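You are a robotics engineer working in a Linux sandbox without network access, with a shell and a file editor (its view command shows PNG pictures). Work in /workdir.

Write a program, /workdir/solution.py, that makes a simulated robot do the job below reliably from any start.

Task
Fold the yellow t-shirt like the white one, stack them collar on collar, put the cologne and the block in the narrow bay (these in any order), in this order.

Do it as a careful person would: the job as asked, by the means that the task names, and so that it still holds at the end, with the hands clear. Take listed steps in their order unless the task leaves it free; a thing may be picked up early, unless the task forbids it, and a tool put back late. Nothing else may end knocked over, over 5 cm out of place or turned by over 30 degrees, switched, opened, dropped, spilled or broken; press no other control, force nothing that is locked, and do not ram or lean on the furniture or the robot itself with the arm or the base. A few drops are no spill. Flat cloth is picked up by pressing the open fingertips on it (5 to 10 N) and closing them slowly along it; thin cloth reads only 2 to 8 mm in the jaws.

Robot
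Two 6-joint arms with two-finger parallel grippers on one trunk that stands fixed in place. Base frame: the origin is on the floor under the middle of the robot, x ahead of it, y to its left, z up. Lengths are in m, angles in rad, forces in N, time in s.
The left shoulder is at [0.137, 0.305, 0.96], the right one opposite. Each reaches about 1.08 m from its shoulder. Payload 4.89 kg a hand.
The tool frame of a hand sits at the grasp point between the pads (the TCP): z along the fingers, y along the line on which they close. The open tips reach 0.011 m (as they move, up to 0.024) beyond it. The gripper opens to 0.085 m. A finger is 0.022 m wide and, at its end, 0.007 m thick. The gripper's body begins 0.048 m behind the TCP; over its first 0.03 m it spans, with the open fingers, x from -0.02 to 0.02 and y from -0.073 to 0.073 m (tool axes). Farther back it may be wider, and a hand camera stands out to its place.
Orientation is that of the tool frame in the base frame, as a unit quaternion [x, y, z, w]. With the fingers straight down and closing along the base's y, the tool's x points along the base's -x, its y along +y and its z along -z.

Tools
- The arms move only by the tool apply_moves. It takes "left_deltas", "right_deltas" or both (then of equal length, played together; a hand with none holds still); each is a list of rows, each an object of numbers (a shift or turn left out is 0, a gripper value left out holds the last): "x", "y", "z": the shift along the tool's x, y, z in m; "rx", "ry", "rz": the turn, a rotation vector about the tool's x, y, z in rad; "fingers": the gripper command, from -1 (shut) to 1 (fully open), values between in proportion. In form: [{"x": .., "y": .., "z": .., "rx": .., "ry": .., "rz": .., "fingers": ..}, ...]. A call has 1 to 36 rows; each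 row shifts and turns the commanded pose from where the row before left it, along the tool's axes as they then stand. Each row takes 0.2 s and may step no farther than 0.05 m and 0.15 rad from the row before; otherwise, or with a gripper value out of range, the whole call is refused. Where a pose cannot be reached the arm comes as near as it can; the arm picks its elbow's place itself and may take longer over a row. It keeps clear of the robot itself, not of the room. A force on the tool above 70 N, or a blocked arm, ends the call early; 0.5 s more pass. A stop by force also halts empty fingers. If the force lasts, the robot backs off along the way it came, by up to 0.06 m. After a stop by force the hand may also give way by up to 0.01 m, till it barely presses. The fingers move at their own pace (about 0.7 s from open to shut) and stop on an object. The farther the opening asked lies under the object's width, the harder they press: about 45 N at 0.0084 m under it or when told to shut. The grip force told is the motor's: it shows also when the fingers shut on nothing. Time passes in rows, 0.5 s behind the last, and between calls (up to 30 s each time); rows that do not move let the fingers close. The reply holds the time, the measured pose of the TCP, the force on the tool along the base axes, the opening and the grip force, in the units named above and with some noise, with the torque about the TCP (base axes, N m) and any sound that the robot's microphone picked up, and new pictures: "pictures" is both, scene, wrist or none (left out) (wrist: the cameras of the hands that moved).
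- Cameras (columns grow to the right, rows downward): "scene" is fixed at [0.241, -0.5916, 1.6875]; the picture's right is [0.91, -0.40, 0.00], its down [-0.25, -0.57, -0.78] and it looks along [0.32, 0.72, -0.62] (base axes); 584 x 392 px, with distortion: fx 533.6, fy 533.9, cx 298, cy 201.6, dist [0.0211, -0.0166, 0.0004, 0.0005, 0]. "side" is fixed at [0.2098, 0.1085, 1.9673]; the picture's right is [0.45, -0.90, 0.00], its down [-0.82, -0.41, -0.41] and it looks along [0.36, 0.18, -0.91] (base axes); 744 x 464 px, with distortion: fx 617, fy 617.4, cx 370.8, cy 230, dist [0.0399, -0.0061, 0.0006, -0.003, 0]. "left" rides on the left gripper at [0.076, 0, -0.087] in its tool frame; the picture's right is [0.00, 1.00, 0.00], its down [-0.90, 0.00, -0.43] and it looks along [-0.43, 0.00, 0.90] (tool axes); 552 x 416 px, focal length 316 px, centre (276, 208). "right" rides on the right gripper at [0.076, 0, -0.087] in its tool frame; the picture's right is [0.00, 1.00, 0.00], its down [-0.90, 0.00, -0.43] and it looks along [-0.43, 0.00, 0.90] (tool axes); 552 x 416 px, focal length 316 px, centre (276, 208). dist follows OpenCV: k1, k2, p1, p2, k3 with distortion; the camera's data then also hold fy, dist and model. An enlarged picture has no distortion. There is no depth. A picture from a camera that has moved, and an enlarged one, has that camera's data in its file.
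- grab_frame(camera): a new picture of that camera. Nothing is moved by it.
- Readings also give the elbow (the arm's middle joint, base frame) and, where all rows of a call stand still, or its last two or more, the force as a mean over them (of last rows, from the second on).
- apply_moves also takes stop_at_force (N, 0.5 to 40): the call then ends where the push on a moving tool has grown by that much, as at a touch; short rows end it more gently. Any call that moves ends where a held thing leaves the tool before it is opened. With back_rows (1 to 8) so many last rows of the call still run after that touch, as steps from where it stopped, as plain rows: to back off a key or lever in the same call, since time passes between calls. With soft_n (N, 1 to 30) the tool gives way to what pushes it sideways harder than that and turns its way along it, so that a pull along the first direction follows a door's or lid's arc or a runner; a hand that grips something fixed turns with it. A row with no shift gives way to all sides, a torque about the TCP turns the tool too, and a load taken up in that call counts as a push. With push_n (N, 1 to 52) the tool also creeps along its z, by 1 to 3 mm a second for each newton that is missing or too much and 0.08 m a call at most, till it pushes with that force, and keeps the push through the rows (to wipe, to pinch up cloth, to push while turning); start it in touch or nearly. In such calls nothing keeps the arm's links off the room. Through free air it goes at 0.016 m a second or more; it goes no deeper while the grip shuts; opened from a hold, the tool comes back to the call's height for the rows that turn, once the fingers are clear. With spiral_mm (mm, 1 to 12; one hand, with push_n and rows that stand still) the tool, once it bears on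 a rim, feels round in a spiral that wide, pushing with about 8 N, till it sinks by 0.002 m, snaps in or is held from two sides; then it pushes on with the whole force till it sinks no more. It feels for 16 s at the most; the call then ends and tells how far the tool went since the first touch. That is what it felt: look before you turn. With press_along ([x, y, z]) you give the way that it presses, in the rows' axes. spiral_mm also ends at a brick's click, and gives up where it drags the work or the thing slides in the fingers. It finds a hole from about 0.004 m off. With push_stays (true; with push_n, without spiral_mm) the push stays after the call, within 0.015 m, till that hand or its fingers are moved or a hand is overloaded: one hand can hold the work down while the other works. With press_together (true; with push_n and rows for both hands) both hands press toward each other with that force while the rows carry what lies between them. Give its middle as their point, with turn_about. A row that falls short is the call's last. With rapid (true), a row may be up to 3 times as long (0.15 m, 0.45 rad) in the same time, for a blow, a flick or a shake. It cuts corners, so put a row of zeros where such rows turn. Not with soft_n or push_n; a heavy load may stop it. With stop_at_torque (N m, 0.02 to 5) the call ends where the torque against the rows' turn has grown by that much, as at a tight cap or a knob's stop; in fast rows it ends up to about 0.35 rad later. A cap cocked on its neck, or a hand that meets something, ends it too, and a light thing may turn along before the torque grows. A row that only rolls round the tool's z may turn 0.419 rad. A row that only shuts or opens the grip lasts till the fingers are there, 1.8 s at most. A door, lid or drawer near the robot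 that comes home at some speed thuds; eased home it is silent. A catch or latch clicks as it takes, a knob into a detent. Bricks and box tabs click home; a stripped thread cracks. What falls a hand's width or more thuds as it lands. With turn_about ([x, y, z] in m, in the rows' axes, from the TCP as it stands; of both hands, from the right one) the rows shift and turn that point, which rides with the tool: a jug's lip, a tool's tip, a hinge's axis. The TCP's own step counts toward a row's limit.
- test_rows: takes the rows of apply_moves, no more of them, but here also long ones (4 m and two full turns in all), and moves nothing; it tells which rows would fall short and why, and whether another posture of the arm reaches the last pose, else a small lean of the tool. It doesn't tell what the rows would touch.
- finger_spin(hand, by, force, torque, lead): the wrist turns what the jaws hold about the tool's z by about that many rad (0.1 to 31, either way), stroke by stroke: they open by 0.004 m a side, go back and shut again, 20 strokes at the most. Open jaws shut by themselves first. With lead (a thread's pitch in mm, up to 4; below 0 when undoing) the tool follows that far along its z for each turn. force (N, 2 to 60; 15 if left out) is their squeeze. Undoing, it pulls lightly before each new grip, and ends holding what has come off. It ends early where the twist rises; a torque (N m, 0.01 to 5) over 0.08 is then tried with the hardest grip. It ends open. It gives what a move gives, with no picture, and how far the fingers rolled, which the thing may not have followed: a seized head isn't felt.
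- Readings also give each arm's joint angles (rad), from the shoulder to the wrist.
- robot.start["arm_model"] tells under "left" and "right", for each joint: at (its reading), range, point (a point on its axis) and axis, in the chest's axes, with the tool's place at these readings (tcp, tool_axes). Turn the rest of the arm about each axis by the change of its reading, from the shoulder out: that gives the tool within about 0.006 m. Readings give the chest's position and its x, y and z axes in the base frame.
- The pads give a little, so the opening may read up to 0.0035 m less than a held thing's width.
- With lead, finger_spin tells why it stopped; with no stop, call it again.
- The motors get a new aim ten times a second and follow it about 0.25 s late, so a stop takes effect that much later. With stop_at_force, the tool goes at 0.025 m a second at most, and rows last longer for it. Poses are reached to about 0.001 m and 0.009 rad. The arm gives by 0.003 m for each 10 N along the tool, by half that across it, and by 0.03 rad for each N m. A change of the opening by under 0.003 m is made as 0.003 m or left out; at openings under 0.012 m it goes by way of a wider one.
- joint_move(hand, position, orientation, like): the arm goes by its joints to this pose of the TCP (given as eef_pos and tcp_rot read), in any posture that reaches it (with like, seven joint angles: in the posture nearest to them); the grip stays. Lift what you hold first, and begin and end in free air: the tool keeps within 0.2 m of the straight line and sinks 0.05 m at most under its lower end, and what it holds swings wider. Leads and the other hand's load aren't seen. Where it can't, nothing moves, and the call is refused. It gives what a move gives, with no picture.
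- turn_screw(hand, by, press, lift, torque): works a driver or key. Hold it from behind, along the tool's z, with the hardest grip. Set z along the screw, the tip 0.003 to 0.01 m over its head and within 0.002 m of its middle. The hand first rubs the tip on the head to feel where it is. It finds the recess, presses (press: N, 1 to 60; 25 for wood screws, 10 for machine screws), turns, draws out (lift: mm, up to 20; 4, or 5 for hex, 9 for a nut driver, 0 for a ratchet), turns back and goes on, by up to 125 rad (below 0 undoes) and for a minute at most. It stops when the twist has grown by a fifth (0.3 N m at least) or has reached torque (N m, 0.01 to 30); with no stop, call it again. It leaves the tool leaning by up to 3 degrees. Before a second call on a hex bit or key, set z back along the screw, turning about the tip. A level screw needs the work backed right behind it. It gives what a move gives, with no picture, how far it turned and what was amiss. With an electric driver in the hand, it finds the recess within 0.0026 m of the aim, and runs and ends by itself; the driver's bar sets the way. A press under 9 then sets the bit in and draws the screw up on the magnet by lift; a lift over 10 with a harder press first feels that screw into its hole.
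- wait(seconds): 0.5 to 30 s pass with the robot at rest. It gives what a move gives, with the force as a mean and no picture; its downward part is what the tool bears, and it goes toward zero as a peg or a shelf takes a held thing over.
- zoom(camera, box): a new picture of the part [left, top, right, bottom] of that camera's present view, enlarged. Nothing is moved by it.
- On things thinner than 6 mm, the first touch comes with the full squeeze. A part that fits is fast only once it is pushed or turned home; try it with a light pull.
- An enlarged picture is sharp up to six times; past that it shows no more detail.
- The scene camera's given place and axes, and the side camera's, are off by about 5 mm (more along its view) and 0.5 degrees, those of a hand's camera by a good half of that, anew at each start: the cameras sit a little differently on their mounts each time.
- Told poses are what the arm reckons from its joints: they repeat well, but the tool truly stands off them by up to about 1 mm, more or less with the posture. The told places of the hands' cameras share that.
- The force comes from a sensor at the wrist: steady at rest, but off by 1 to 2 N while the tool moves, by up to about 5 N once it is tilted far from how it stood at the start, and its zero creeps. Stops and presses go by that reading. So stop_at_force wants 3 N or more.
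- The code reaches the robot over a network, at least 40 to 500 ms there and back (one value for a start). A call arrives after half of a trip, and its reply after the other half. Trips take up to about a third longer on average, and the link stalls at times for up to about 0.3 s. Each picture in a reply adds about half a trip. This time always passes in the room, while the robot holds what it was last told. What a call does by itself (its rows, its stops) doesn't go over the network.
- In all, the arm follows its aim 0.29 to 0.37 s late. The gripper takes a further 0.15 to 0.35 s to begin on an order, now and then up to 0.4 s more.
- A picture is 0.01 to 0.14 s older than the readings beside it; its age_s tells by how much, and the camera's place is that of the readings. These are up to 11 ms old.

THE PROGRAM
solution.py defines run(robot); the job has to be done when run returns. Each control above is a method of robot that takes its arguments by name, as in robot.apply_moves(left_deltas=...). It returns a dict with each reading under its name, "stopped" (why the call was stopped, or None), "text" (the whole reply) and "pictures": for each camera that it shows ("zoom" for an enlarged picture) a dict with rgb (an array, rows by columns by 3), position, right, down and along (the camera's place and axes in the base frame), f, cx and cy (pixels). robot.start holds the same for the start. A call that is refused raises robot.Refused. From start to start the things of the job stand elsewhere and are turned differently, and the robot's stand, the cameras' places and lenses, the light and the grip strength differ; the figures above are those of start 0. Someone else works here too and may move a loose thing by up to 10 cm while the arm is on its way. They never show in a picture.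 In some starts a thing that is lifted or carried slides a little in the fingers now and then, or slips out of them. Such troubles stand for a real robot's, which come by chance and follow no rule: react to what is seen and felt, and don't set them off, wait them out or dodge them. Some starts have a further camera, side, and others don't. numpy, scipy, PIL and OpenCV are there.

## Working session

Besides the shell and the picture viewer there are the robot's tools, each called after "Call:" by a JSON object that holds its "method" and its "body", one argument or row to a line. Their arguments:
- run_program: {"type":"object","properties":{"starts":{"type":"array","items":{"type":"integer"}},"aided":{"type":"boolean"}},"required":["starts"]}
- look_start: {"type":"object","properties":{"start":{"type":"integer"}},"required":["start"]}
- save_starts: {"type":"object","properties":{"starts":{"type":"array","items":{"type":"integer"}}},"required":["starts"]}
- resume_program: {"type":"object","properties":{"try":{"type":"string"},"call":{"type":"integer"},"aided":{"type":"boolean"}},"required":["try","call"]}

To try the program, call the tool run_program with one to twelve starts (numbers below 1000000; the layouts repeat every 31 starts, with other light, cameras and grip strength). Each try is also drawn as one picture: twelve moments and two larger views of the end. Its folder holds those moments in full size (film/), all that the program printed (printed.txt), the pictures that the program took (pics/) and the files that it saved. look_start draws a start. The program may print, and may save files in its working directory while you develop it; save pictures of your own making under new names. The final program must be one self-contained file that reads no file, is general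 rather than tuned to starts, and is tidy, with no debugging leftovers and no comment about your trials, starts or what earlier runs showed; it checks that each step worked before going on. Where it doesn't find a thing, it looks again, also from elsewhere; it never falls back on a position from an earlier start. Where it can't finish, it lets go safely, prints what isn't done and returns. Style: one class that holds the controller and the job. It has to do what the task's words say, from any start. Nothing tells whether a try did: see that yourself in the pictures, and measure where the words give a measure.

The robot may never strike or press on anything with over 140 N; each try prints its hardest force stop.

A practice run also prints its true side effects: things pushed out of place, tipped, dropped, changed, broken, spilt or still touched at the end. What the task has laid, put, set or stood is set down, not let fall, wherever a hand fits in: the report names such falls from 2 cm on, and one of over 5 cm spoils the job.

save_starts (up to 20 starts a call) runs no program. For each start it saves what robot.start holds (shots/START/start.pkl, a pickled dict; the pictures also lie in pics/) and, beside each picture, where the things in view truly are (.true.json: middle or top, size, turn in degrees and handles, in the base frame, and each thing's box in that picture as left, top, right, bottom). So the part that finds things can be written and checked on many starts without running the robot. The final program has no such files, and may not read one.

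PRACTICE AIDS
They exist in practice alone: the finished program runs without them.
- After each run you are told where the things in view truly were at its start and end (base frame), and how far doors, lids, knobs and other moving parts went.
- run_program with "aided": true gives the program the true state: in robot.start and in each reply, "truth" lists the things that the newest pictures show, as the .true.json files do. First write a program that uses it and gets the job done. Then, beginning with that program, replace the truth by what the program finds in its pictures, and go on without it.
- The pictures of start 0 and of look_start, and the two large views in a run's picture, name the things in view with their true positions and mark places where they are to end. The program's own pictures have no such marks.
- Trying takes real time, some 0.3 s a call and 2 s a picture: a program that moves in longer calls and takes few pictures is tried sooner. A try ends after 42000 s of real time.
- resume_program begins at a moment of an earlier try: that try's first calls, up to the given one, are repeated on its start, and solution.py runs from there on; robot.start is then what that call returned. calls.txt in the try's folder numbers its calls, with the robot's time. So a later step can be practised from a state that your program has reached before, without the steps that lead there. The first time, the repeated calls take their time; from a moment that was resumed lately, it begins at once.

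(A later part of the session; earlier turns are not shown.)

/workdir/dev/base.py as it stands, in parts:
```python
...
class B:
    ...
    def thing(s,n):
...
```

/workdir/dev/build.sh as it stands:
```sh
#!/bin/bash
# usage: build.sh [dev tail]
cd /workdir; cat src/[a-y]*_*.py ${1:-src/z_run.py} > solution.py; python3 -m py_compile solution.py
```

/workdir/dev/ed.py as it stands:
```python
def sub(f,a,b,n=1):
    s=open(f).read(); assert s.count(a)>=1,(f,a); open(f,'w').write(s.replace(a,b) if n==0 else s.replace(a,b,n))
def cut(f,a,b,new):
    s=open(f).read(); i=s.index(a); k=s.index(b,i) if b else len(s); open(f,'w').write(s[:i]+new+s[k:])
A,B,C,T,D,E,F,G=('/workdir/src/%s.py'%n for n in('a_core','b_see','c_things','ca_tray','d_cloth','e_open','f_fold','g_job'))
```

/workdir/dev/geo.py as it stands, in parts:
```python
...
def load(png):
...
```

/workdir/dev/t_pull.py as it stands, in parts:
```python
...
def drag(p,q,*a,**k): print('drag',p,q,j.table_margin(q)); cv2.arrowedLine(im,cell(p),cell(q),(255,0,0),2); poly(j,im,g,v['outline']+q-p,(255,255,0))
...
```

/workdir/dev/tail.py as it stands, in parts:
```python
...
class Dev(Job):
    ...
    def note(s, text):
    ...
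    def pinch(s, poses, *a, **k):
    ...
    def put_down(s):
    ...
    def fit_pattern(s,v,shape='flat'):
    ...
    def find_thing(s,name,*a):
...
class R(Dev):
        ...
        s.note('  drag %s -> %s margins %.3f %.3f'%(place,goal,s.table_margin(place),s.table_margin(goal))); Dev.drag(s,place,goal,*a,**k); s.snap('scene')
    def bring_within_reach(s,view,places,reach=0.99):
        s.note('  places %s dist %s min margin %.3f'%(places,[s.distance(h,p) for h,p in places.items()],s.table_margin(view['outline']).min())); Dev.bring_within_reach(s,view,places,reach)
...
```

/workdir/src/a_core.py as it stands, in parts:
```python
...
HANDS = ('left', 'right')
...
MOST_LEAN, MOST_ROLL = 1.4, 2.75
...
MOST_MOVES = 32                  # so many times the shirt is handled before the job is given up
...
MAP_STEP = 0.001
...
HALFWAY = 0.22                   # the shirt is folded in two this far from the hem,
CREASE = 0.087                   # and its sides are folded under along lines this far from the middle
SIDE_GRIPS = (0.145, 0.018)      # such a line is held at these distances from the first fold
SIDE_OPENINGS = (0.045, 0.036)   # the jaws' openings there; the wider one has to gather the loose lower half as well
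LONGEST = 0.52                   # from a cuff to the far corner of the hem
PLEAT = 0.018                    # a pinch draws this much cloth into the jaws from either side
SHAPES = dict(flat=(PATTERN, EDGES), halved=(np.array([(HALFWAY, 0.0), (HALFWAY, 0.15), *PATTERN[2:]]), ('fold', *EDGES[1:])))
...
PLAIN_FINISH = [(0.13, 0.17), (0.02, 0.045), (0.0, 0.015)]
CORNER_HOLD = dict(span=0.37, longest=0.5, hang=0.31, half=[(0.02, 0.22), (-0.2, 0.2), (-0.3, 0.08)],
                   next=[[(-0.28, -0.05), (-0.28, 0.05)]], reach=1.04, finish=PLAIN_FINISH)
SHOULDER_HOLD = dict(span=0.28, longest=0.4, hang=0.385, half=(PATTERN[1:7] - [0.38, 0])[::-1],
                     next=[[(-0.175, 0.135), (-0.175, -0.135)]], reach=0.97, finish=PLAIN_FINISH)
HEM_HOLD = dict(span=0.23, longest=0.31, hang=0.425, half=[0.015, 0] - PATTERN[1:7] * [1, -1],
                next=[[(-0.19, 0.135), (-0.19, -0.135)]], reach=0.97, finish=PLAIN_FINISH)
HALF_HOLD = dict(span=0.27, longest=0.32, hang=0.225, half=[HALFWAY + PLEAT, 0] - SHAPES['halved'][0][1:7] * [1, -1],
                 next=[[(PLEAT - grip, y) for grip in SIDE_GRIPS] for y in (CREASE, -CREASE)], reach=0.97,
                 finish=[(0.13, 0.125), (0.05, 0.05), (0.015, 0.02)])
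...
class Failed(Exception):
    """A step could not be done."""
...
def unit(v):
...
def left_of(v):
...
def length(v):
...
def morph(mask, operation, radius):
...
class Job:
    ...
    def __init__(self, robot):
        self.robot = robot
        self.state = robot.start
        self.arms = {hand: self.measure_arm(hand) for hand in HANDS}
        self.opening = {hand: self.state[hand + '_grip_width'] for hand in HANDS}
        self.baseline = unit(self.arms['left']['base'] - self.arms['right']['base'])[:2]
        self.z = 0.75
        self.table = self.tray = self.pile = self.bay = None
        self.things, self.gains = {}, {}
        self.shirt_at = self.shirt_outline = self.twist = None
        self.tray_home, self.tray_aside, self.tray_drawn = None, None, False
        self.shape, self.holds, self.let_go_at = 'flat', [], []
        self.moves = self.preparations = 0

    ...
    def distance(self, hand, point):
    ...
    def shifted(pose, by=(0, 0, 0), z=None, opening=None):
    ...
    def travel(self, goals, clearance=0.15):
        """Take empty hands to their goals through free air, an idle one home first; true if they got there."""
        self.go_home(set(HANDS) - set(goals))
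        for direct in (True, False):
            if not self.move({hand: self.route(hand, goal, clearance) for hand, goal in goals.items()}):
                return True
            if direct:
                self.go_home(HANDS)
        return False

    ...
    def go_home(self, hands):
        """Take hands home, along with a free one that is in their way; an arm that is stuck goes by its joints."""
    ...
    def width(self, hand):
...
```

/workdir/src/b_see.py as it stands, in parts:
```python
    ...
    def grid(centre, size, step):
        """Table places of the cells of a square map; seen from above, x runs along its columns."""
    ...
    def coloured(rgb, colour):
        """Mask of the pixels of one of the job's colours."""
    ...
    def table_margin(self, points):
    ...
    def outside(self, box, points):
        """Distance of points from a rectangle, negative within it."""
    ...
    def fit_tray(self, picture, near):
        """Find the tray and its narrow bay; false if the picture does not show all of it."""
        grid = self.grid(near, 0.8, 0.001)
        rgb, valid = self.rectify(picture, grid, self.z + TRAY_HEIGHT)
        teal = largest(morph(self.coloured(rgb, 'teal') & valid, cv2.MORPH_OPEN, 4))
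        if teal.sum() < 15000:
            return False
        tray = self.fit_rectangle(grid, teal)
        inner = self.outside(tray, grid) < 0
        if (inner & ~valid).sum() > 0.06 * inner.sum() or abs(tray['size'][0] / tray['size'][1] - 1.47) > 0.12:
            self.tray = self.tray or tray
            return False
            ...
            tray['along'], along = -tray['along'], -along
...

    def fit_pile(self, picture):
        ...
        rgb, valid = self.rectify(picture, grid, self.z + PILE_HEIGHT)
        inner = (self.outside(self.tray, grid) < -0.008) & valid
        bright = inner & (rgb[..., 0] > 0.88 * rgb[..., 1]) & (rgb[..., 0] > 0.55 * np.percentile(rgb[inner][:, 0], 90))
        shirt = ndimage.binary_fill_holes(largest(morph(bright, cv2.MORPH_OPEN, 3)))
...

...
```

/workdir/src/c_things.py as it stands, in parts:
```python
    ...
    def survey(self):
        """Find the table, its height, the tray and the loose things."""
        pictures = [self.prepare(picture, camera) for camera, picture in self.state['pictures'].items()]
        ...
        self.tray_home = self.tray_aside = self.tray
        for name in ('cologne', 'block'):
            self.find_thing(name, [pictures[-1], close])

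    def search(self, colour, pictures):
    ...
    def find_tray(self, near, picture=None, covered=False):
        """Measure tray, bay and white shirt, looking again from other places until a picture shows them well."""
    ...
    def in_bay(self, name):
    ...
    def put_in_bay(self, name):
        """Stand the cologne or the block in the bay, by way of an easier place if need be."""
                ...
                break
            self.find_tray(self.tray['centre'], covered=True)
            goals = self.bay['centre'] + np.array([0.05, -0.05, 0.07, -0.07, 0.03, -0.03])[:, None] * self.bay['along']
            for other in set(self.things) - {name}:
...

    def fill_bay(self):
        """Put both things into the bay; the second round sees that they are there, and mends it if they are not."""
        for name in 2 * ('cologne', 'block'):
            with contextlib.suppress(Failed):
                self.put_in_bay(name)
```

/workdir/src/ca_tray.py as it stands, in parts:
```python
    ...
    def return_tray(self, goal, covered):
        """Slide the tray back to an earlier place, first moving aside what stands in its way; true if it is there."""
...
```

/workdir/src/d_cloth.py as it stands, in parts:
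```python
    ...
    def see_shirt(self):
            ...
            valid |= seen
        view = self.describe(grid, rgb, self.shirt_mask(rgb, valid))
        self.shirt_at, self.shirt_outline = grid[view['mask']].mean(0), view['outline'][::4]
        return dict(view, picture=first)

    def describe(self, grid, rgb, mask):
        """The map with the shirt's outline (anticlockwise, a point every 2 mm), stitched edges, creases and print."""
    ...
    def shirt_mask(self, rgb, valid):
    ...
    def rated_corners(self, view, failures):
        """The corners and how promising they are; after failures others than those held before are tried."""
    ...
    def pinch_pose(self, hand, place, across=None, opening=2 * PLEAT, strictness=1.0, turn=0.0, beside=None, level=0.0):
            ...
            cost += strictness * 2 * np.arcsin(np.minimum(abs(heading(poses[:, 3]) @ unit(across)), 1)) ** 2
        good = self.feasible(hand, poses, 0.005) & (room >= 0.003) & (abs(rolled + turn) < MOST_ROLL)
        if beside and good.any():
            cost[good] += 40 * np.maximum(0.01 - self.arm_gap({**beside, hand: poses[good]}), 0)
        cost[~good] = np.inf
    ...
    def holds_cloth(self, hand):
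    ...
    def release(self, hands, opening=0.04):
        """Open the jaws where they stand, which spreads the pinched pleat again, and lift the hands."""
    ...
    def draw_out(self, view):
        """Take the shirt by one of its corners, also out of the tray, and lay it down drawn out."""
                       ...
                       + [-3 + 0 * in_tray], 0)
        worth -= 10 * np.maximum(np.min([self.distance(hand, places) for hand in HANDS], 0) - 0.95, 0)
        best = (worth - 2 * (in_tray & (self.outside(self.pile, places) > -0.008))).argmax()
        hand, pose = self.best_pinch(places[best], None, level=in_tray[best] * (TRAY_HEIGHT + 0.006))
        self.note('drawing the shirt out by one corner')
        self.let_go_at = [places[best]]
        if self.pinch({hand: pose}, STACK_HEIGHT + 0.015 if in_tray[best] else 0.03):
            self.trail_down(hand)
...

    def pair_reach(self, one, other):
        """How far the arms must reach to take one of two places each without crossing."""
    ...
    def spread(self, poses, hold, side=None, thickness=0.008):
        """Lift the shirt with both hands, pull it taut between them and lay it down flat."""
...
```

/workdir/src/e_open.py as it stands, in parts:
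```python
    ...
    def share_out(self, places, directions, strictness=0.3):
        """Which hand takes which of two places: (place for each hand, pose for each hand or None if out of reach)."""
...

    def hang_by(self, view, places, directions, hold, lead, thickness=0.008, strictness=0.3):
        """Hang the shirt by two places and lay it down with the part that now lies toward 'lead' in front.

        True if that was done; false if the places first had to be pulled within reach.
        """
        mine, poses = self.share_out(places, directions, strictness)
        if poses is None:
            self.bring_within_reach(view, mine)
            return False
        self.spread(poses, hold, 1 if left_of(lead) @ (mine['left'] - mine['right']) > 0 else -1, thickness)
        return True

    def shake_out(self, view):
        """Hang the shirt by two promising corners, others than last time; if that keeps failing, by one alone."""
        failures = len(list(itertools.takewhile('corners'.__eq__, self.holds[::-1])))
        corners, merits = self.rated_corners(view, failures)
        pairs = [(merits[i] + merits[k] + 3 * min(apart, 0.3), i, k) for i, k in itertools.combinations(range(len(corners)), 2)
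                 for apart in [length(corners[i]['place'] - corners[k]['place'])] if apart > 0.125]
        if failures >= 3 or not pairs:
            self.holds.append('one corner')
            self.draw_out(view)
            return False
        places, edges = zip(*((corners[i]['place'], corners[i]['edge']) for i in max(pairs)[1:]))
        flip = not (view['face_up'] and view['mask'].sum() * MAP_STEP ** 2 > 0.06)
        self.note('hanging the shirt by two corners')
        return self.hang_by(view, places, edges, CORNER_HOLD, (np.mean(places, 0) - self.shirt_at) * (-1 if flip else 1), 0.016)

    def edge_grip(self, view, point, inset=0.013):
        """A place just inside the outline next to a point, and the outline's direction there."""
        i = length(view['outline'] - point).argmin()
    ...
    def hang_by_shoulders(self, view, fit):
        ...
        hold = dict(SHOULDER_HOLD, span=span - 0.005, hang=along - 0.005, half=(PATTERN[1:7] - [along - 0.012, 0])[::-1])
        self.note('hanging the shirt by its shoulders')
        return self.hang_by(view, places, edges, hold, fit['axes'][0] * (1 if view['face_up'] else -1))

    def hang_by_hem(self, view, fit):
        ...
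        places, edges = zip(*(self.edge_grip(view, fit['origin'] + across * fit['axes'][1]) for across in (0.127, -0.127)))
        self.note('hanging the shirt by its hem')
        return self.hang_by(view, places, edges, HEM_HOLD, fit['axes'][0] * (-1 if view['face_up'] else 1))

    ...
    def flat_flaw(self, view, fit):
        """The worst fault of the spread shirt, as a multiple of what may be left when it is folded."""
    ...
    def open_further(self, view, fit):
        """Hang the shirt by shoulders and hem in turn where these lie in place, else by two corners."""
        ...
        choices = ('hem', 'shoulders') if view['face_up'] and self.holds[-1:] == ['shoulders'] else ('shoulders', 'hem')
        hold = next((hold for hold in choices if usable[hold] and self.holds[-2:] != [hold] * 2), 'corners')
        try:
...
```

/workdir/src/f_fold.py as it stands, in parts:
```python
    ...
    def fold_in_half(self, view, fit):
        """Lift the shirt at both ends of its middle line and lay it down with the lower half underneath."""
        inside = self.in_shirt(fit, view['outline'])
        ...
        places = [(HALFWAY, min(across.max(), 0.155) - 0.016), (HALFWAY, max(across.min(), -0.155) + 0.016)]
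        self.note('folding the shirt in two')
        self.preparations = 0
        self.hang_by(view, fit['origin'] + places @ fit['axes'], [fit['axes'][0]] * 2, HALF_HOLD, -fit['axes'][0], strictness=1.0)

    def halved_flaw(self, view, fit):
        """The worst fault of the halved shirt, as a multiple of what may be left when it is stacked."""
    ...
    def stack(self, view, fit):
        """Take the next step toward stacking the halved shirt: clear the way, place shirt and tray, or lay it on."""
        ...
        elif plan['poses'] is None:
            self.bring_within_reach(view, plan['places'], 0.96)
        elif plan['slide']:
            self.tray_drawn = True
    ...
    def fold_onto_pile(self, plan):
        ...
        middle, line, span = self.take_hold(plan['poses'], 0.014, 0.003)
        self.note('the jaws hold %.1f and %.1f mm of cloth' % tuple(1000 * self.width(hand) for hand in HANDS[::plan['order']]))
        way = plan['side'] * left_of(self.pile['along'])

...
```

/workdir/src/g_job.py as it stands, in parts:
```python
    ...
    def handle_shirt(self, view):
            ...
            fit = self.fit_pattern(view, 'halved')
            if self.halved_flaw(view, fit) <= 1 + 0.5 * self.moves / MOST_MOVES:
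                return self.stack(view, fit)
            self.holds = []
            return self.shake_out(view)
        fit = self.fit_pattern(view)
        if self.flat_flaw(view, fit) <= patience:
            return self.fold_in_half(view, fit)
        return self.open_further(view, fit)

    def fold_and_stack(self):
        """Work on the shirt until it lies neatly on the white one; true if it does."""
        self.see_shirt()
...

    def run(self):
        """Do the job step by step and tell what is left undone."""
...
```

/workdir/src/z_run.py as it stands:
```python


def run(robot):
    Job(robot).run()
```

```bash
cd /workdir/dev; cp -r ../src ../src_v22; python3 - <<'E'
from ed import *
# holds get names
sub(A,"CORNER_HOLD = dict(span","CORNER_HOLD = dict(name='corners', span")
sub(A,"SHOULDER_HOLD = dict(span","SHOULDER_HOLD = dict(name='shoulders', span")
sub(A,"HEM_HOLD = dict(span","HEM_HOLD = dict(name='hem', span")
sub(A,"HALF_HOLD = dict(span=0.27, longest=0.32, hang=0.225, half=[HALFWAY + PLEAT, 0] - SHAPES['halved'][0][1:7] * [1, -1],\n","HALF_HOLD = dict(name='middle', span=0.27, longest=0.32, hang=0.225,\n                 half=[HALFWAY + PLEAT, 0] - SHAPES['halved'][0][1:7] * [1, -1],\n")
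sub(A,"CREASE = 0.087 ","CREASE = 0.083 ")
sub(A,"self.moves = self.preparations = 0","self.moves = self.pulls = self.preparations = 0")
sub(A,"LONGEST =","ALL_LAYERS = 0.0055              # the jaws stay at least this far apart when they have gathered both halves\nLONGEST =")
cut(D,'    def bring_within_reach(','    def pair_reach(','''    def crowded(self, outline):
        """By how much an outline of the shirt is too near to the table's edges, the tray and each loose thing."""
        rooms = [self.table_margin(outline) + 0.02, self.outside(self.tray, outline) - 0.02]
        rooms += [length(outline - thing['place']) - 0.06 for thing in self.things.values()]
        return np.maximum(-np.min(rooms, -1), 0)

    def bring_within_reach(self, view, places, reach=0.99):
        """Pull the whole shirt by its leading edge until each hand can reach its place of it; false if there is no room."""
        shifts, outline = self.grid((0.0, 0.0), 0.9, 0.015).reshape(-1, 2), view['outline']
        lack = self.crowded(outline[::8] + shifts[:, None])
        beyond = np.array([np.maximum(self.distance(hand, place + shifts) - reach, 0.03 - self.table_margin(place + shifts))
                           for hand, place in places.items()]).clip(0)
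        allowed = (lack.T <= np.maximum(self.crowded(outline), 0.015)).all(1) & (beyond.max(0) < 0.045)
        shift = shifts[np.where(allowed, length(shifts) + 4 * lack.sum(0) + 5 * beyond.sum(0), np.inf).argmin()]
        way, grips = unit(shift), outline + 0.022 * view['inward']
        goals, offsets = grips + shift + 0.015 * way, outline - self.shirt_at
        usable = np.min([np.maximum(self.distance(hand, grips), self.distance(hand, goals)) for hand in HANDS], 0) < 1.03
        usable &= np.minimum(self.table_margin(grips), self.table_margin(goals)) > 0.015
        if not allowed.any() or not usable.any() or length(shift) < 0.015 or self.pulls >= 2:
            return False
        best = np.where(usable, offsets @ way - abs(offsets @ left_of(way)), -np.inf).argmax()
        self.note('pulling the shirt within reach of both hands')
        self.pulls += 1
        self.drag(grips[best], goals[best], 0.03)
        return True

''')
sub(D,"(room >= 0.003) & (abs(rolled + turn) < MOST_ROLL)\n","(room >= 0.003) & (abs(rolled + turn) < MOST_ROLL)\n        good &= bool(level) or self.table_margin(place) > 0.005\n")
sub(D,'''        worth -= 10 * np.maximum(np.min([self.distance(hand, places) for hand in HANDS], 0) - 0.95, 0)
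''','''        worth -= 10 * np.maximum(np.min([self.distance(hand, places) for hand in HANDS], 0) - 0.95, 0)
        worth -= 9 * (~in_tray & (self.table_margin(places) < 0.015))
''')
sub(D,'''        self.let_go_at = [places[best]]
''','''        self.let_go_at, self.pulls = [places[best]], 0
''')
sub(D,'''        view = self.describe(grid, rgb, self.shirt_mask(rgb, valid))
''','''        view = self.describe(grid, rgb, self.shirt_mask(rgb, valid))
        if (self.table_margin(grid[view['mask']]) > 0).mean() < 0.2:
            raise Failed('the yellow t-shirt is no longer on the table')
''')
cut(E,'    def hang_by(self','    def edge_grip(','''    def hang_by(self, view, places, directions, hold, lead, thickness=0.008, strictness=0.3):
        """Hang the shirt by two places and lay it down with the part that now lies toward 'lead' in front.

        If the places are out of reach the shirt is pulled nearer instead. False if neither can be done.
        """
        mine, poses = self.share_out(places, directions, strictness)
        if poses is None:
            return self.bring_within_reach(view, mine)
        self.note('hanging the shirt by its ' + hold['name'])
        self.holds.append(hold['name'])
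        self.pulls = self.preparations = 0
        self.spread(poses, hold, 1 if left_of(lead) @ (mine['left'] - mine['right']) > 0 else -1, thickness)
        return True

    def shake_out(self, view):
        """Hang the shirt by two promising corners, others than last time; if that keeps failing, by one alone."""
        failures = len(list(itertools.takewhile('corners'.__eq__, self.holds[::-1])))
        corners, merits = self.rated_corners(view, failures)
        pairs = [(merits[i] + merits[k] + 3 * min(apart, 0.3), i, k) for i, k in itertools.combinations(range(len(corners)), 2)
                 for apart in [length(corners[i]['place'] - corners[k]['place'])] if apart > 0.125 and failures < 3]
        flip = not (view['face_up'] and view['mask'].sum() * MAP_STEP ** 2 > 0.06)
        for _, *pair in sorted(pairs, reverse=True)[:6]:
            places, edges = zip(*((corners[i]['place'], corners[i]['edge']) for i in pair))
            if self.hang_by(view, places, edges, CORNER_HOLD, (np.mean(places, 0) - self.shirt_at) * (-1 if flip else 1), 0.016):
                return
        self.holds.append('one corner')
        self.draw_out(view)

''')
sub(E,"        self.note('hanging the shirt by its shoulders')\n","")
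sub(E,"        self.note('hanging the shirt by its hem')\n","")
cut(E,"        hold = next((hold for hold in choices",None,'''        for hold in choices:
            hang = self.hang_by_hem if hold == 'hem' else self.hang_by_shoulders
            if usable[hold] and self.holds[-2:] != [hold] * 2 and hang(view, fit):
                return
        self.shake_out(view)
''')
sub(F,'''        self.note('folding the shirt in two')
        self.preparations = 0
        self.hang_by(view,''','''        return self.hang_by(view,''')
sub(F,'''lay it down with the lower half underneath."""''','''lay it down with the lower half underneath; false if out of reach."""''')
sub(F,'''            self.bring_within_reach(view, plan['places'], 0.96)
''','''            if not self.bring_within_reach(view, plan['places'], 0.96):
                self.shake_out(view)
''')
sub(F,'''        self.note('the jaws hold %.1f and %.1f mm of cloth' % tuple(1000 * self.width(hand) for hand in HANDS[::plan['order']]))
''','''        collar = HANDS[::plan['order']][0]
        for extra in (0.004, 0.008):
            if self.width(collar) < ALL_LAYERS:
                self.note('pinching again, since the lower half seems to have been missed')
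                wider = self.shifted(plan['poses'][collar], opening=SIDE_OPENINGS[0] + extra)
                self.release([collar], SIDE_OPENINGS[0])
                self.pinch({collar: wider}, 0.014, 0.004)
''')
sub(A,'''        """Take empty hands to their goals through free air, an idle one home first; true if they got there."""
        self.go_home(set(HANDS) - set(goals))
''','''        """Take empty hands to their goals through free air, an idle one home first; true if they got there."""
        idle = [hand for hand in HANDS if hand not in goals and not self.holds_cloth(hand)]
        self.go_home(idle)
''')
sub(A,'''                self.go_home(HANDS)
        return False''','''                self.go_home([*idle, *goals])
        return False''')
sub(G,'''            if self.halved_flaw(view, fit) <= 1 + 0.5 * self.moves / MOST_MOVES:
                return self.stack(view, fit)
            self.holds = []
            return self.shake_out(view)
        fit = self.fit_pattern(view)
        if self.flat_flaw(view, fit) <= patience:
            return self.fold_in_half(view, fit)
        return self.open_further(view, fit)
''','''            if self.halved_flaw(view, fit) <= 1 + 0.5 * self.moves / MOST_MOVES:
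                self.stack(view, fit)
            else:
                self.holds = []
                self.shake_out(view)
        else:
            fit = self.fit_pattern(view)
            ready = self.flat_flaw(view, fit) <= patience and self.holds[-2:] != ['middle'] * 2
            if not (ready and self.fold_in_half(view, fit)):
                self.open_further(view, fit)
''')
sub(G,'''                    self.find_tray(self.tray['centre'], covered=True)
''','''                    with contextlib.suppress(Failed):     # the shirt may hide too much of the tray
                        self.find_tray(self.tray['centre'], covered=True)
''')
cut(G,'    def run(self)',None,'''    def attempt(self, step):
        """Do a step and return what it returns; if it cannot be finished, let go safely."""
        try:
            return step()
        except (Failed, self.robot.Refused) as problem:
            self.note('giving up: %s' % problem)
            with contextlib.suppress(Failed, self.robot.Refused):
                self.put_down()
            return False

    def run(self):
        """Do the job step by step and tell what is left undone."""
        stacked, restored, placed = False, True, []
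        if self.attempt(self.survey):
            stacked = self.attempt(self.fold_and_stack)
            restored = self.attempt(lambda: self.return_tray(self.tray_home, self.outside(self.tray, self.shirt_at) < 0))
            if self.shape == 'folded':
                placed = self.attempt(self.fill_bay) or []
        self.attempt(lambda: self.go_home(HANDS))
        left = ['fold the yellow t-shirt neatly and stack it on the white one'] * (not stacked)
        left += ['put the tray back in its place'] * (not restored)
        left += ['put the %s into the bay' % name for name in THINGS if name not in placed]
        self.note('not done: ' + '; '.join(left) if left else 'the job is done')
''')
sub(A,"UP = ","THINGS = ('cologne', 'block')\nUP = ")
sub(C,'''        for name in ('cologne', 'block'):
            self.find_thing(name, [pictures[-1], close])
''','''        for name in THINGS:
            self.find_thing(name, [pictures[-1], close])
        return True
''')
sub(C,'''"""Find the table, its height, the tray and the loose things."""''','''"""Find the table, its height, the tray and the loose things; true once all are found."""''')
cut(C,'    def fill_bay(',None,'''    def fill_bay(self):
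        """Put both things into the bay, look at them once more and mend what is amiss; the things that are in it."""
        for name in 2 * THINGS:
            with contextlib.suppress(Failed):
                self.put_in_bay(name)
        return [name for name in THINGS if self.in_bay(name)]
''')
sub(B,'''        if (inner & ~valid).sum() > 0.06 * inner.sum() or abs(tray['size'][0] / tray['size'][1] - 1.47) > 0.12:
''','''        changed = self.pile and abs(tray['size'] - self.tray['size']).max() > 0.015
        if changed or (inner & ~valid).sum() > 0.06 * inner.sum() or abs(tray['size'][0] / tray['size'][1] - 1.47) > 0.12:
''')
sub(B,"inner = (self.outside(self.tray, grid) < -0.008) & valid\n","inner = (self.outside(self.tray, grid) < -0.008) & valid & ~morph(self.coloured(rgb, 'yellow'), cv2.MORPH_OPEN, 4)\n")
E
./build.sh; python3 t_pull.py; python3 - <<'E'
import pickle,glob,numpy as np
np.set_printoptions(precision=3,suppress=True)
for R in sorted(glob.glob('/workdir/runs/02[23]*')):
    S=np.array([pickle.load(open(f,'rb'))['tray']['size'] for f in sorted(glob.glob(R+'/see*.pkl'))]); print(R[14:],S[0],np.ptp(S,axis=0))
E
```

```text
0.34240736034208136 0.07024809810140911 1.0 0.6842105263157895
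022_start33 [0.359 0.243] [0.001 0.001]
022_start34 [0.364 0.247] [0.003 0.001]
022_start36 [0.358 0.243] [0.002 0.   ]
022_start38 [0.363 0.247] [0.001 0.   ]
022_start40 [0.357 0.243] [0.001 0.   ]
022_start42 [0.356 0.242] [0.003 0.001]
022_start43 [0.36  0.245] [0.    0.001]
022_start47 [0.358 0.244] [0.001 0.001]
022_start48 [0.362 0.246] [0.002 0.   ]
022_start55 [0.359 0.245] [0.002 0.001]
022_start57 [0.362 0.248] [0. 0.]
022_start59 [0.356 0.243] [0.001 0.001]
023_start63 [0.358 0.242] [0.005 0.003]
023_start70 [0.361 0.246] [0.004 0.001]
023_start72 [0.357 0.242] [0.003 0.001]
023_start75 [0.359 0.245] [0.004 0.001]
023_start77 [0.357 0.244] [0.001 0.   ]
023_start81 [0.359 0.244] [0.001 0.002]
023_start82 [0.362 0.249] [0.003 0.003]
023_start83 [0.357 0.243] [0.002 0.001]
023_start84 [0.36  0.245] [0.002 0.001]
023_start85 [0.362 0.246] [0.001 0.005]
023_start88 [0.357 0.246] [0.001 0.002]
023_start90 [0.355 0.242] [0.001 0.001]
```

```bash
cd /workdir && ls -la && ls dev src runs | head -150 && wc -l solution.py src/*.py final_v1.py
```

```text
total 328
drwxr-xr-x  19 agent agent   4096 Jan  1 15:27 .
drwxr-xr-x  22 root  root    4096 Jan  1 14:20 ..
drwxr-xr-x   2 agent agent   4096 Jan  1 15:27 __pycache__
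drwxr-xr-x   2 agent agent   4096 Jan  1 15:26 dev
-rw-r--r--   1 agent agent 124994 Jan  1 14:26 final_v1.py
drwxr-xr-x   2 agent agent   4096 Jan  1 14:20 pics
drwxr-xr-x 143 agent agent   4096 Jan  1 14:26 runs
drwxr-xr-x  36 agent agent   4096 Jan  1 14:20 shots
-rw-r--r--   1 agent agent 127070 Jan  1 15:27 solution.py
drwxr-xr-x   2 agent agent   4096 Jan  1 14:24 src
drwxr-xr-x   2 agent agent   4096 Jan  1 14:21 src_v14
drwxr-xr-x   2 agent agent   4096 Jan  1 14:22 src_v15
drwxr-xr-x   2 agent agent   4096 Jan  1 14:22 src_v16
drwxr-xr-x   2 agent agent   4096 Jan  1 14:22 src_v17
drwxr-xr-x   2 agent agent   4096 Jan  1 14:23 src_v18
drwxr-xr-x   2 agent agent   4096 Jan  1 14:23 src_v19
drwxr-xr-x   2 agent agent   4096 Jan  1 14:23 src_v20
drwxr-xr-x   2 agent agent   4096 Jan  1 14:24 src_v21
drwxr-xr-x   2 agent agent   4096 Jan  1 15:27 src_v22
drwxr-xr-x   3 agent agent   4096 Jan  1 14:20 start0
drwxr-xr-x   2 agent agent   4096 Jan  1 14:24 view
dev:
base.py
brief.sh
build.sh
corners.pkl
devjob.py
e1.py
e10.py
e11.py
e12.py
e13.py
e14.py
e15.py
e16.py
e17.py
e2.py
e3.py
e4.py
e5.py
e6.py
e7.py
e8.py
e9.py
ed.py
fits.py
geo.py
kin.py
kinsim.py
lib.py
messy.pkl
mk.sh
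rows.py
rows2.py
sheet.py
shots.py
shots2.py
show.py
strip.py
t_blue.py
t_c.py
t_chest.py
t_col.py
t_cornerdata.py
t_cornerfit.py
t_crease.py
t_cz.py
t_end.py
t_flaw.py
t_frz.py
t_gap.py
t_geo.py
t_groove.py
t_hem.py
t_home.py
t_kin.py
t_lay.py
t_lying.py
t_meas.py
t_mem.py
t_messy.py
t_own.py
t_pairs.py
t_park.py
t_pat.py
t_pic.py
t_plan.py
t_plan2.py
t_pull.py
t_room.py
t_seq.py
t_shots.py
t_side.py
t_st.py
t_tab.py
t_table.py
t_things.py
t_tmp.py
t_tp.py
t_tr.py
t_wpinch.py
tables.pkl
tail.py
truth.py

runs:
003_start4
004_start4
005_start19
005_start23
005_start4
006_start4
007_start0
007_start10
007_start11
007_start13
007_start19
007_start2
007_start20
007_start22
007_start26
007_start29
007_start30
007_start4
008_start0
008_start11
008_start13
008_start19
008_start2
008_start20
008_start30
008_start4
009_start4
010_start4
010_start6
011_start4
012_start0
012_start1
012_start16
012_start2
012_start20
012_start4
012_start6
012_start9
013_start6
014_start0
014_start1
014_start12
014_start16
014_start19
014_start2
014_start20
014_start29
014_start4
014_start5
014_start6
014_start9
015_start0
015_start1
015_start15
015_start16
015_start20
015_start29
015_start3
015_start4
015_start5
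015_start6
015_start7
015_start8
016_start6
017_start0
  2114 solution.py
   425 src/a_core.py
   351 src/b_see.py
   371 src/c_things.py
   134 src/ca_tray.py
   487 src/d_cloth.py
    99 src/e_open.py
   167 src/f_fold.py
    76 src/g_job.py
     4 src/z_run.py
  2086 final_v1.py
  6314 total
```

```bash
cd /workdir && cat src/g_job.py src/z_run.py src/e_open.py
```

```text
    # ---------------------------------------------------------------- the job

    def in_tray(self, view):
        """Whether part of the shirt lies in the tray."""
        return (self.outside(self.tray, view['grid'][view['mask']]) < -0.01).mean() > 0.12

    def handle_shirt(self, view):
        """Do whatever brings the shirt, as it lies now, one step nearer to the stack."""
        patience = 1 + 0.15 * max(len(self.holds) - 3, 0)
        if self.shape == 'halved':
            fit = self.fit_pattern(view, 'halved')
            if self.halved_flaw(view, fit) <= 1 + 0.5 * self.moves / MOST_MOVES:
                self.stack(view, fit)
            else:
                self.holds = []
                self.shake_out(view)
        else:
            fit = self.fit_pattern(view)
            ready = self.flat_flaw(view, fit) <= patience and self.holds[-2:] != ['middle'] * 2
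            if not (ready and self.fold_in_half(view, fit)):
                self.open_further(view, fit)

    def fold_and_stack(self):
        """Work on the shirt until it lies neatly on the white one; true if it does."""
        self.see_shirt()
        self.make_room()
        self.clear_work_area()
        for self.moves in range(MOST_MOVES + 1):
            view = self.see_shirt()
            try:
                if self.in_tray(view) or self.shape == 'folded':
                    with contextlib.suppress(Failed):     # the shirt may hide too much of the tray
                        self.find_tray(self.tray['centre'], covered=True)
                    flaw = self.stack_flaw(view) if self.shape == 'folded' else np.inf
                    if flaw <= 1 or self.moves > MOST_MOVES - (4 if flaw > 1.3 else 12):
                        return flaw <= 1.12
                    self.draw_out(view)
                    self.holds = []
                elif self.moves == MOST_MOVES:
                    break
                elif self.notice_things(view['picture']):
                    self.clear_work_area()
                elif self.shape == 'flat' and self.tray_drawn:
                    self.tray_drawn = False
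                    self.return_tray(self.tray_aside, False)
                else:
                    self.handle_shirt(view)
            except Slipped:
                self.note('the hold on the shirt was lost')
                self.put_down()
        return False

    def attempt(self, step):
        """Do a step and return what it returns; if it cannot be finished, let go safely."""
        try:
            return step()
        except (Failed, self.robot.Refused) as problem:
            self.note('giving up: %s' % problem)
            with contextlib.suppress(Failed, self.robot.Refused):
                self.put_down()
            return False

    def run(self):
        """Do the job step by step and tell what is left undone."""
        stacked, restored, placed = False, True, []
        if self.attempt(self.survey):
            stacked = self.attempt(self.fold_and_stack)
            restored = self.attempt(lambda: self.return_tray(self.tray_home, self.outside(self.tray, self.shirt_at) < 0))
            if self.shape == 'folded':
                placed = self.attempt(self.fill_bay) or []
        self.attempt(lambda: self.go_home(HANDS))
        left = ['fold the yellow t-shirt neatly and stack it on the white one'] * (not stacked)
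        left += ['put the tray back in its place'] * (not restored)
        left += ['put the %s into the bay' % name for name in THINGS if name not in placed]
        self.note('not done: ' + '; '.join(left) if left else 'the job is done')


def run(robot):
    Job(robot).run()

    # ---------------------------------------------------------------- opening the shirt out

    def pinch_pair(self, places, directions, strictness, turns=(0.0, 0.0), openings=(2 * PLEAT,) * 2):
        """(cost, poses) for pinching at the left and at the right hand's place; no poses if that cannot be done."""
        poses, costs = {}, {}
        for hand, place, across, turn, opening in 2 * list(zip(HANDS, places, directions, turns, openings)):
            others = {other: pose for other, pose in poses.items() if other != hand and np.isfinite(costs[other])}
            costs[hand], poses[hand] = self.pinch_pose(hand, place, across, opening, strictness, turn, others)
        cost = sum(min(costs[hand], 3 + 10 * max(self.distance(hand, place) - 1.0, 0)) for hand, place in zip(HANDS, places))
        uncrossed = unit(places[0] - places[1]) @ self.baseline
        good = np.isfinite(sum(costs.values())) and self.arm_gap(poses) > -0.005 and uncrossed > -0.3
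        return cost - 1.5 * uncrossed + 100 * (uncrossed <= -0.3) + 2 * (not good), poses if good else None

    def share_out(self, places, directions, strictness=0.3):
        """Which hand takes which of two places: (place for each hand, pose for each hand or None if out of reach)."""
        (_, poses), order = min(((self.pinch_pair(places[::order], directions[::order], strictness), order) for order in (1, -1)),
                                key=lambda plan: plan[0][0])
        return dict(zip(HANDS, places[::order])), poses

    def hang_by(self, view, places, directions, hold, lead, thickness=0.008, strictness=0.3):
        """Hang the shirt by two places and lay it down with the part that now lies toward 'lead' in front.

        If the places are out of reach the shirt is pulled nearer instead. False if neither can be done.
        """
        mine, poses = self.share_out(places, directions, strictness)
        if poses is None:
            return self.bring_within_reach(view, mine)
        self.note('hanging the shirt by its ' + hold['name'])
        self.holds.append(hold['name'])
        self.pulls = self.preparations = 0
        self.spread(poses, hold, 1 if left_of(lead) @ (mine['left'] - mine['right']) > 0 else -1, thickness)
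        return True

    def shake_out(self, view):
        """Hang the shirt by two promising corners, others than last time; if that keeps failing, by one alone."""
        failures = len(list(itertools.takewhile('corners'.__eq__, self.holds[::-1])))
        corners, merits = self.rated_corners(view, failures)
        pairs = [(merits[i] + merits[k] + 3 * min(apart, 0.3), i, k) for i, k in itertools.combinations(range(len(corners)), 2)
                 for apart in [length(corners[i]['place'] - corners[k]['place'])] if apart > 0.125 and failures < 3]
        flip = not (view['face_up'] and view['mask'].sum() * MAP_STEP ** 2 > 0.06)
        for _, *pair in sorted(pairs, reverse=True)[:6]:
            places, edges = zip(*((corners[i]['place'], corners[i]['edge']) for i in pair))
            if self.hang_by(view, places, edges, CORNER_HOLD, (np.mean(places, 0) - self.shirt_at) * (-1 if flip else 1), 0.016):
                return
        self.holds.append('one corner')
        self.draw_out(view)

    def edge_grip(self, view, point, inset=0.013):
        """A place just inside the outline next to a point, and the outline's direction there."""
        i = length(view['outline'] - point).argmin()
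        return view['outline'][i] + inset * view['inward'][i], left_of(view['inward'][i])

    def shoulder_grip(self, view, fit, side):
        """A place on a shoulder, as far out as the cloth lies smooth, and the edge's direction there."""
        creases, options = view['grid'][view['shade'] > 0.22], []
        for across in np.linspace(0.15, 0.09, 5):
            point = fit['origin'] + [np.interp(across, PATTERN[6:3:-1, 1], PATTERN[6:3:-1, 0]), side * across] @ fit['axes']
            place, edge = self.edge_grip(view, point)
            rough = min((length(creases - place) < 0.025).sum(), 150)
            options.append((rough / 3000 + 0.4 * (0.15 - across) + 0.5 * length(place - point), place, edge))
        return min(options, key=lambda option: option[0])[1:]

    def hang_by_shoulders(self, view, fit):
        """Hang the shirt by its shoulders and lay it down on its back."""
        places, edges = zip(*(self.shoulder_grip(view, fit, side) for side in (1, -1)))
        span = length(places[0] - places[1])
        along = np.interp(span / 2, PATTERN[6:3:-1, 1], PATTERN[6:3:-1, 0])
        hold = dict(SHOULDER_HOLD, span=span - 0.005, hang=along - 0.005, half=(PATTERN[1:7] - [along - 0.012, 0])[::-1])
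        return self.hang_by(view, places, edges, hold, fit['axes'][0] * (1 if view['face_up'] else -1))

    def hang_by_hem(self, view, fit):
        """Hang the shirt by its hem, which lets the shoulders fall open, and lay it down on its back."""
        places, edges = zip(*(self.edge_grip(view, fit['origin'] + across * fit['axes'][1]) for across in (0.127, -0.127)))
        return self.hang_by(view, places, edges, HEM_HOLD, fit['axes'][0] * (-1 if view['face_up'] else 1))

    def worst(self, **faults):
        name = max(faults, key=faults.get)
        self.note('the shirt is %s; its worst fault (%s) is %.1f times the allowance' % (self.shape, name, faults[name]))
        return faults[name]

    def flat_flaw(self, view, fit):
        """The worst fault of the spread shirt, as a multiple of what may be left when it is folded."""
        if view['print'] is None or fit['score'] < 0.33:
            return np.inf
        return self.worst(top=self.shortfall(view, fit, 'collar', 'shoulder') / 0.028, sides=self.shortfall(view, fit, 'side') / 0.012,
                          hem=self.shortfall(view, fit, 'hem') / 0.024, chest=self.creased(view, fit, (0.19, 0.355), 0.09) / 3.0,
                          waist=self.creased(view, fit, (0.03, 0.2), 0.13, 0.22) / 7.5)

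    def open_further(self, view, fit):
        """Hang the shirt by shoulders and hem in turn where these lie in place, else by two corners."""
        usable = dict(shoulders=fit['score'] > 0.21 and self.shortfall(view, fit, 'collar', 'shoulder') < 0.07,
                      hem=fit['score'] > 0.26 and min(fit['in_place']['hem', side] for side in (1, -1)) >= 0.6)
        choices = ('hem', 'shoulders') if view['face_up'] and self.holds[-1:] == ['shoulders'] else ('shoulders', 'hem')
        for hold in choices:
            hang = self.hang_by_hem if hold == 'hem' else self.hang_by_shoulders
            if usable[hold] and self.holds[-2:] != [hold] * 2 and hang(view, fit):
                return
        self.shake_out(view)
```

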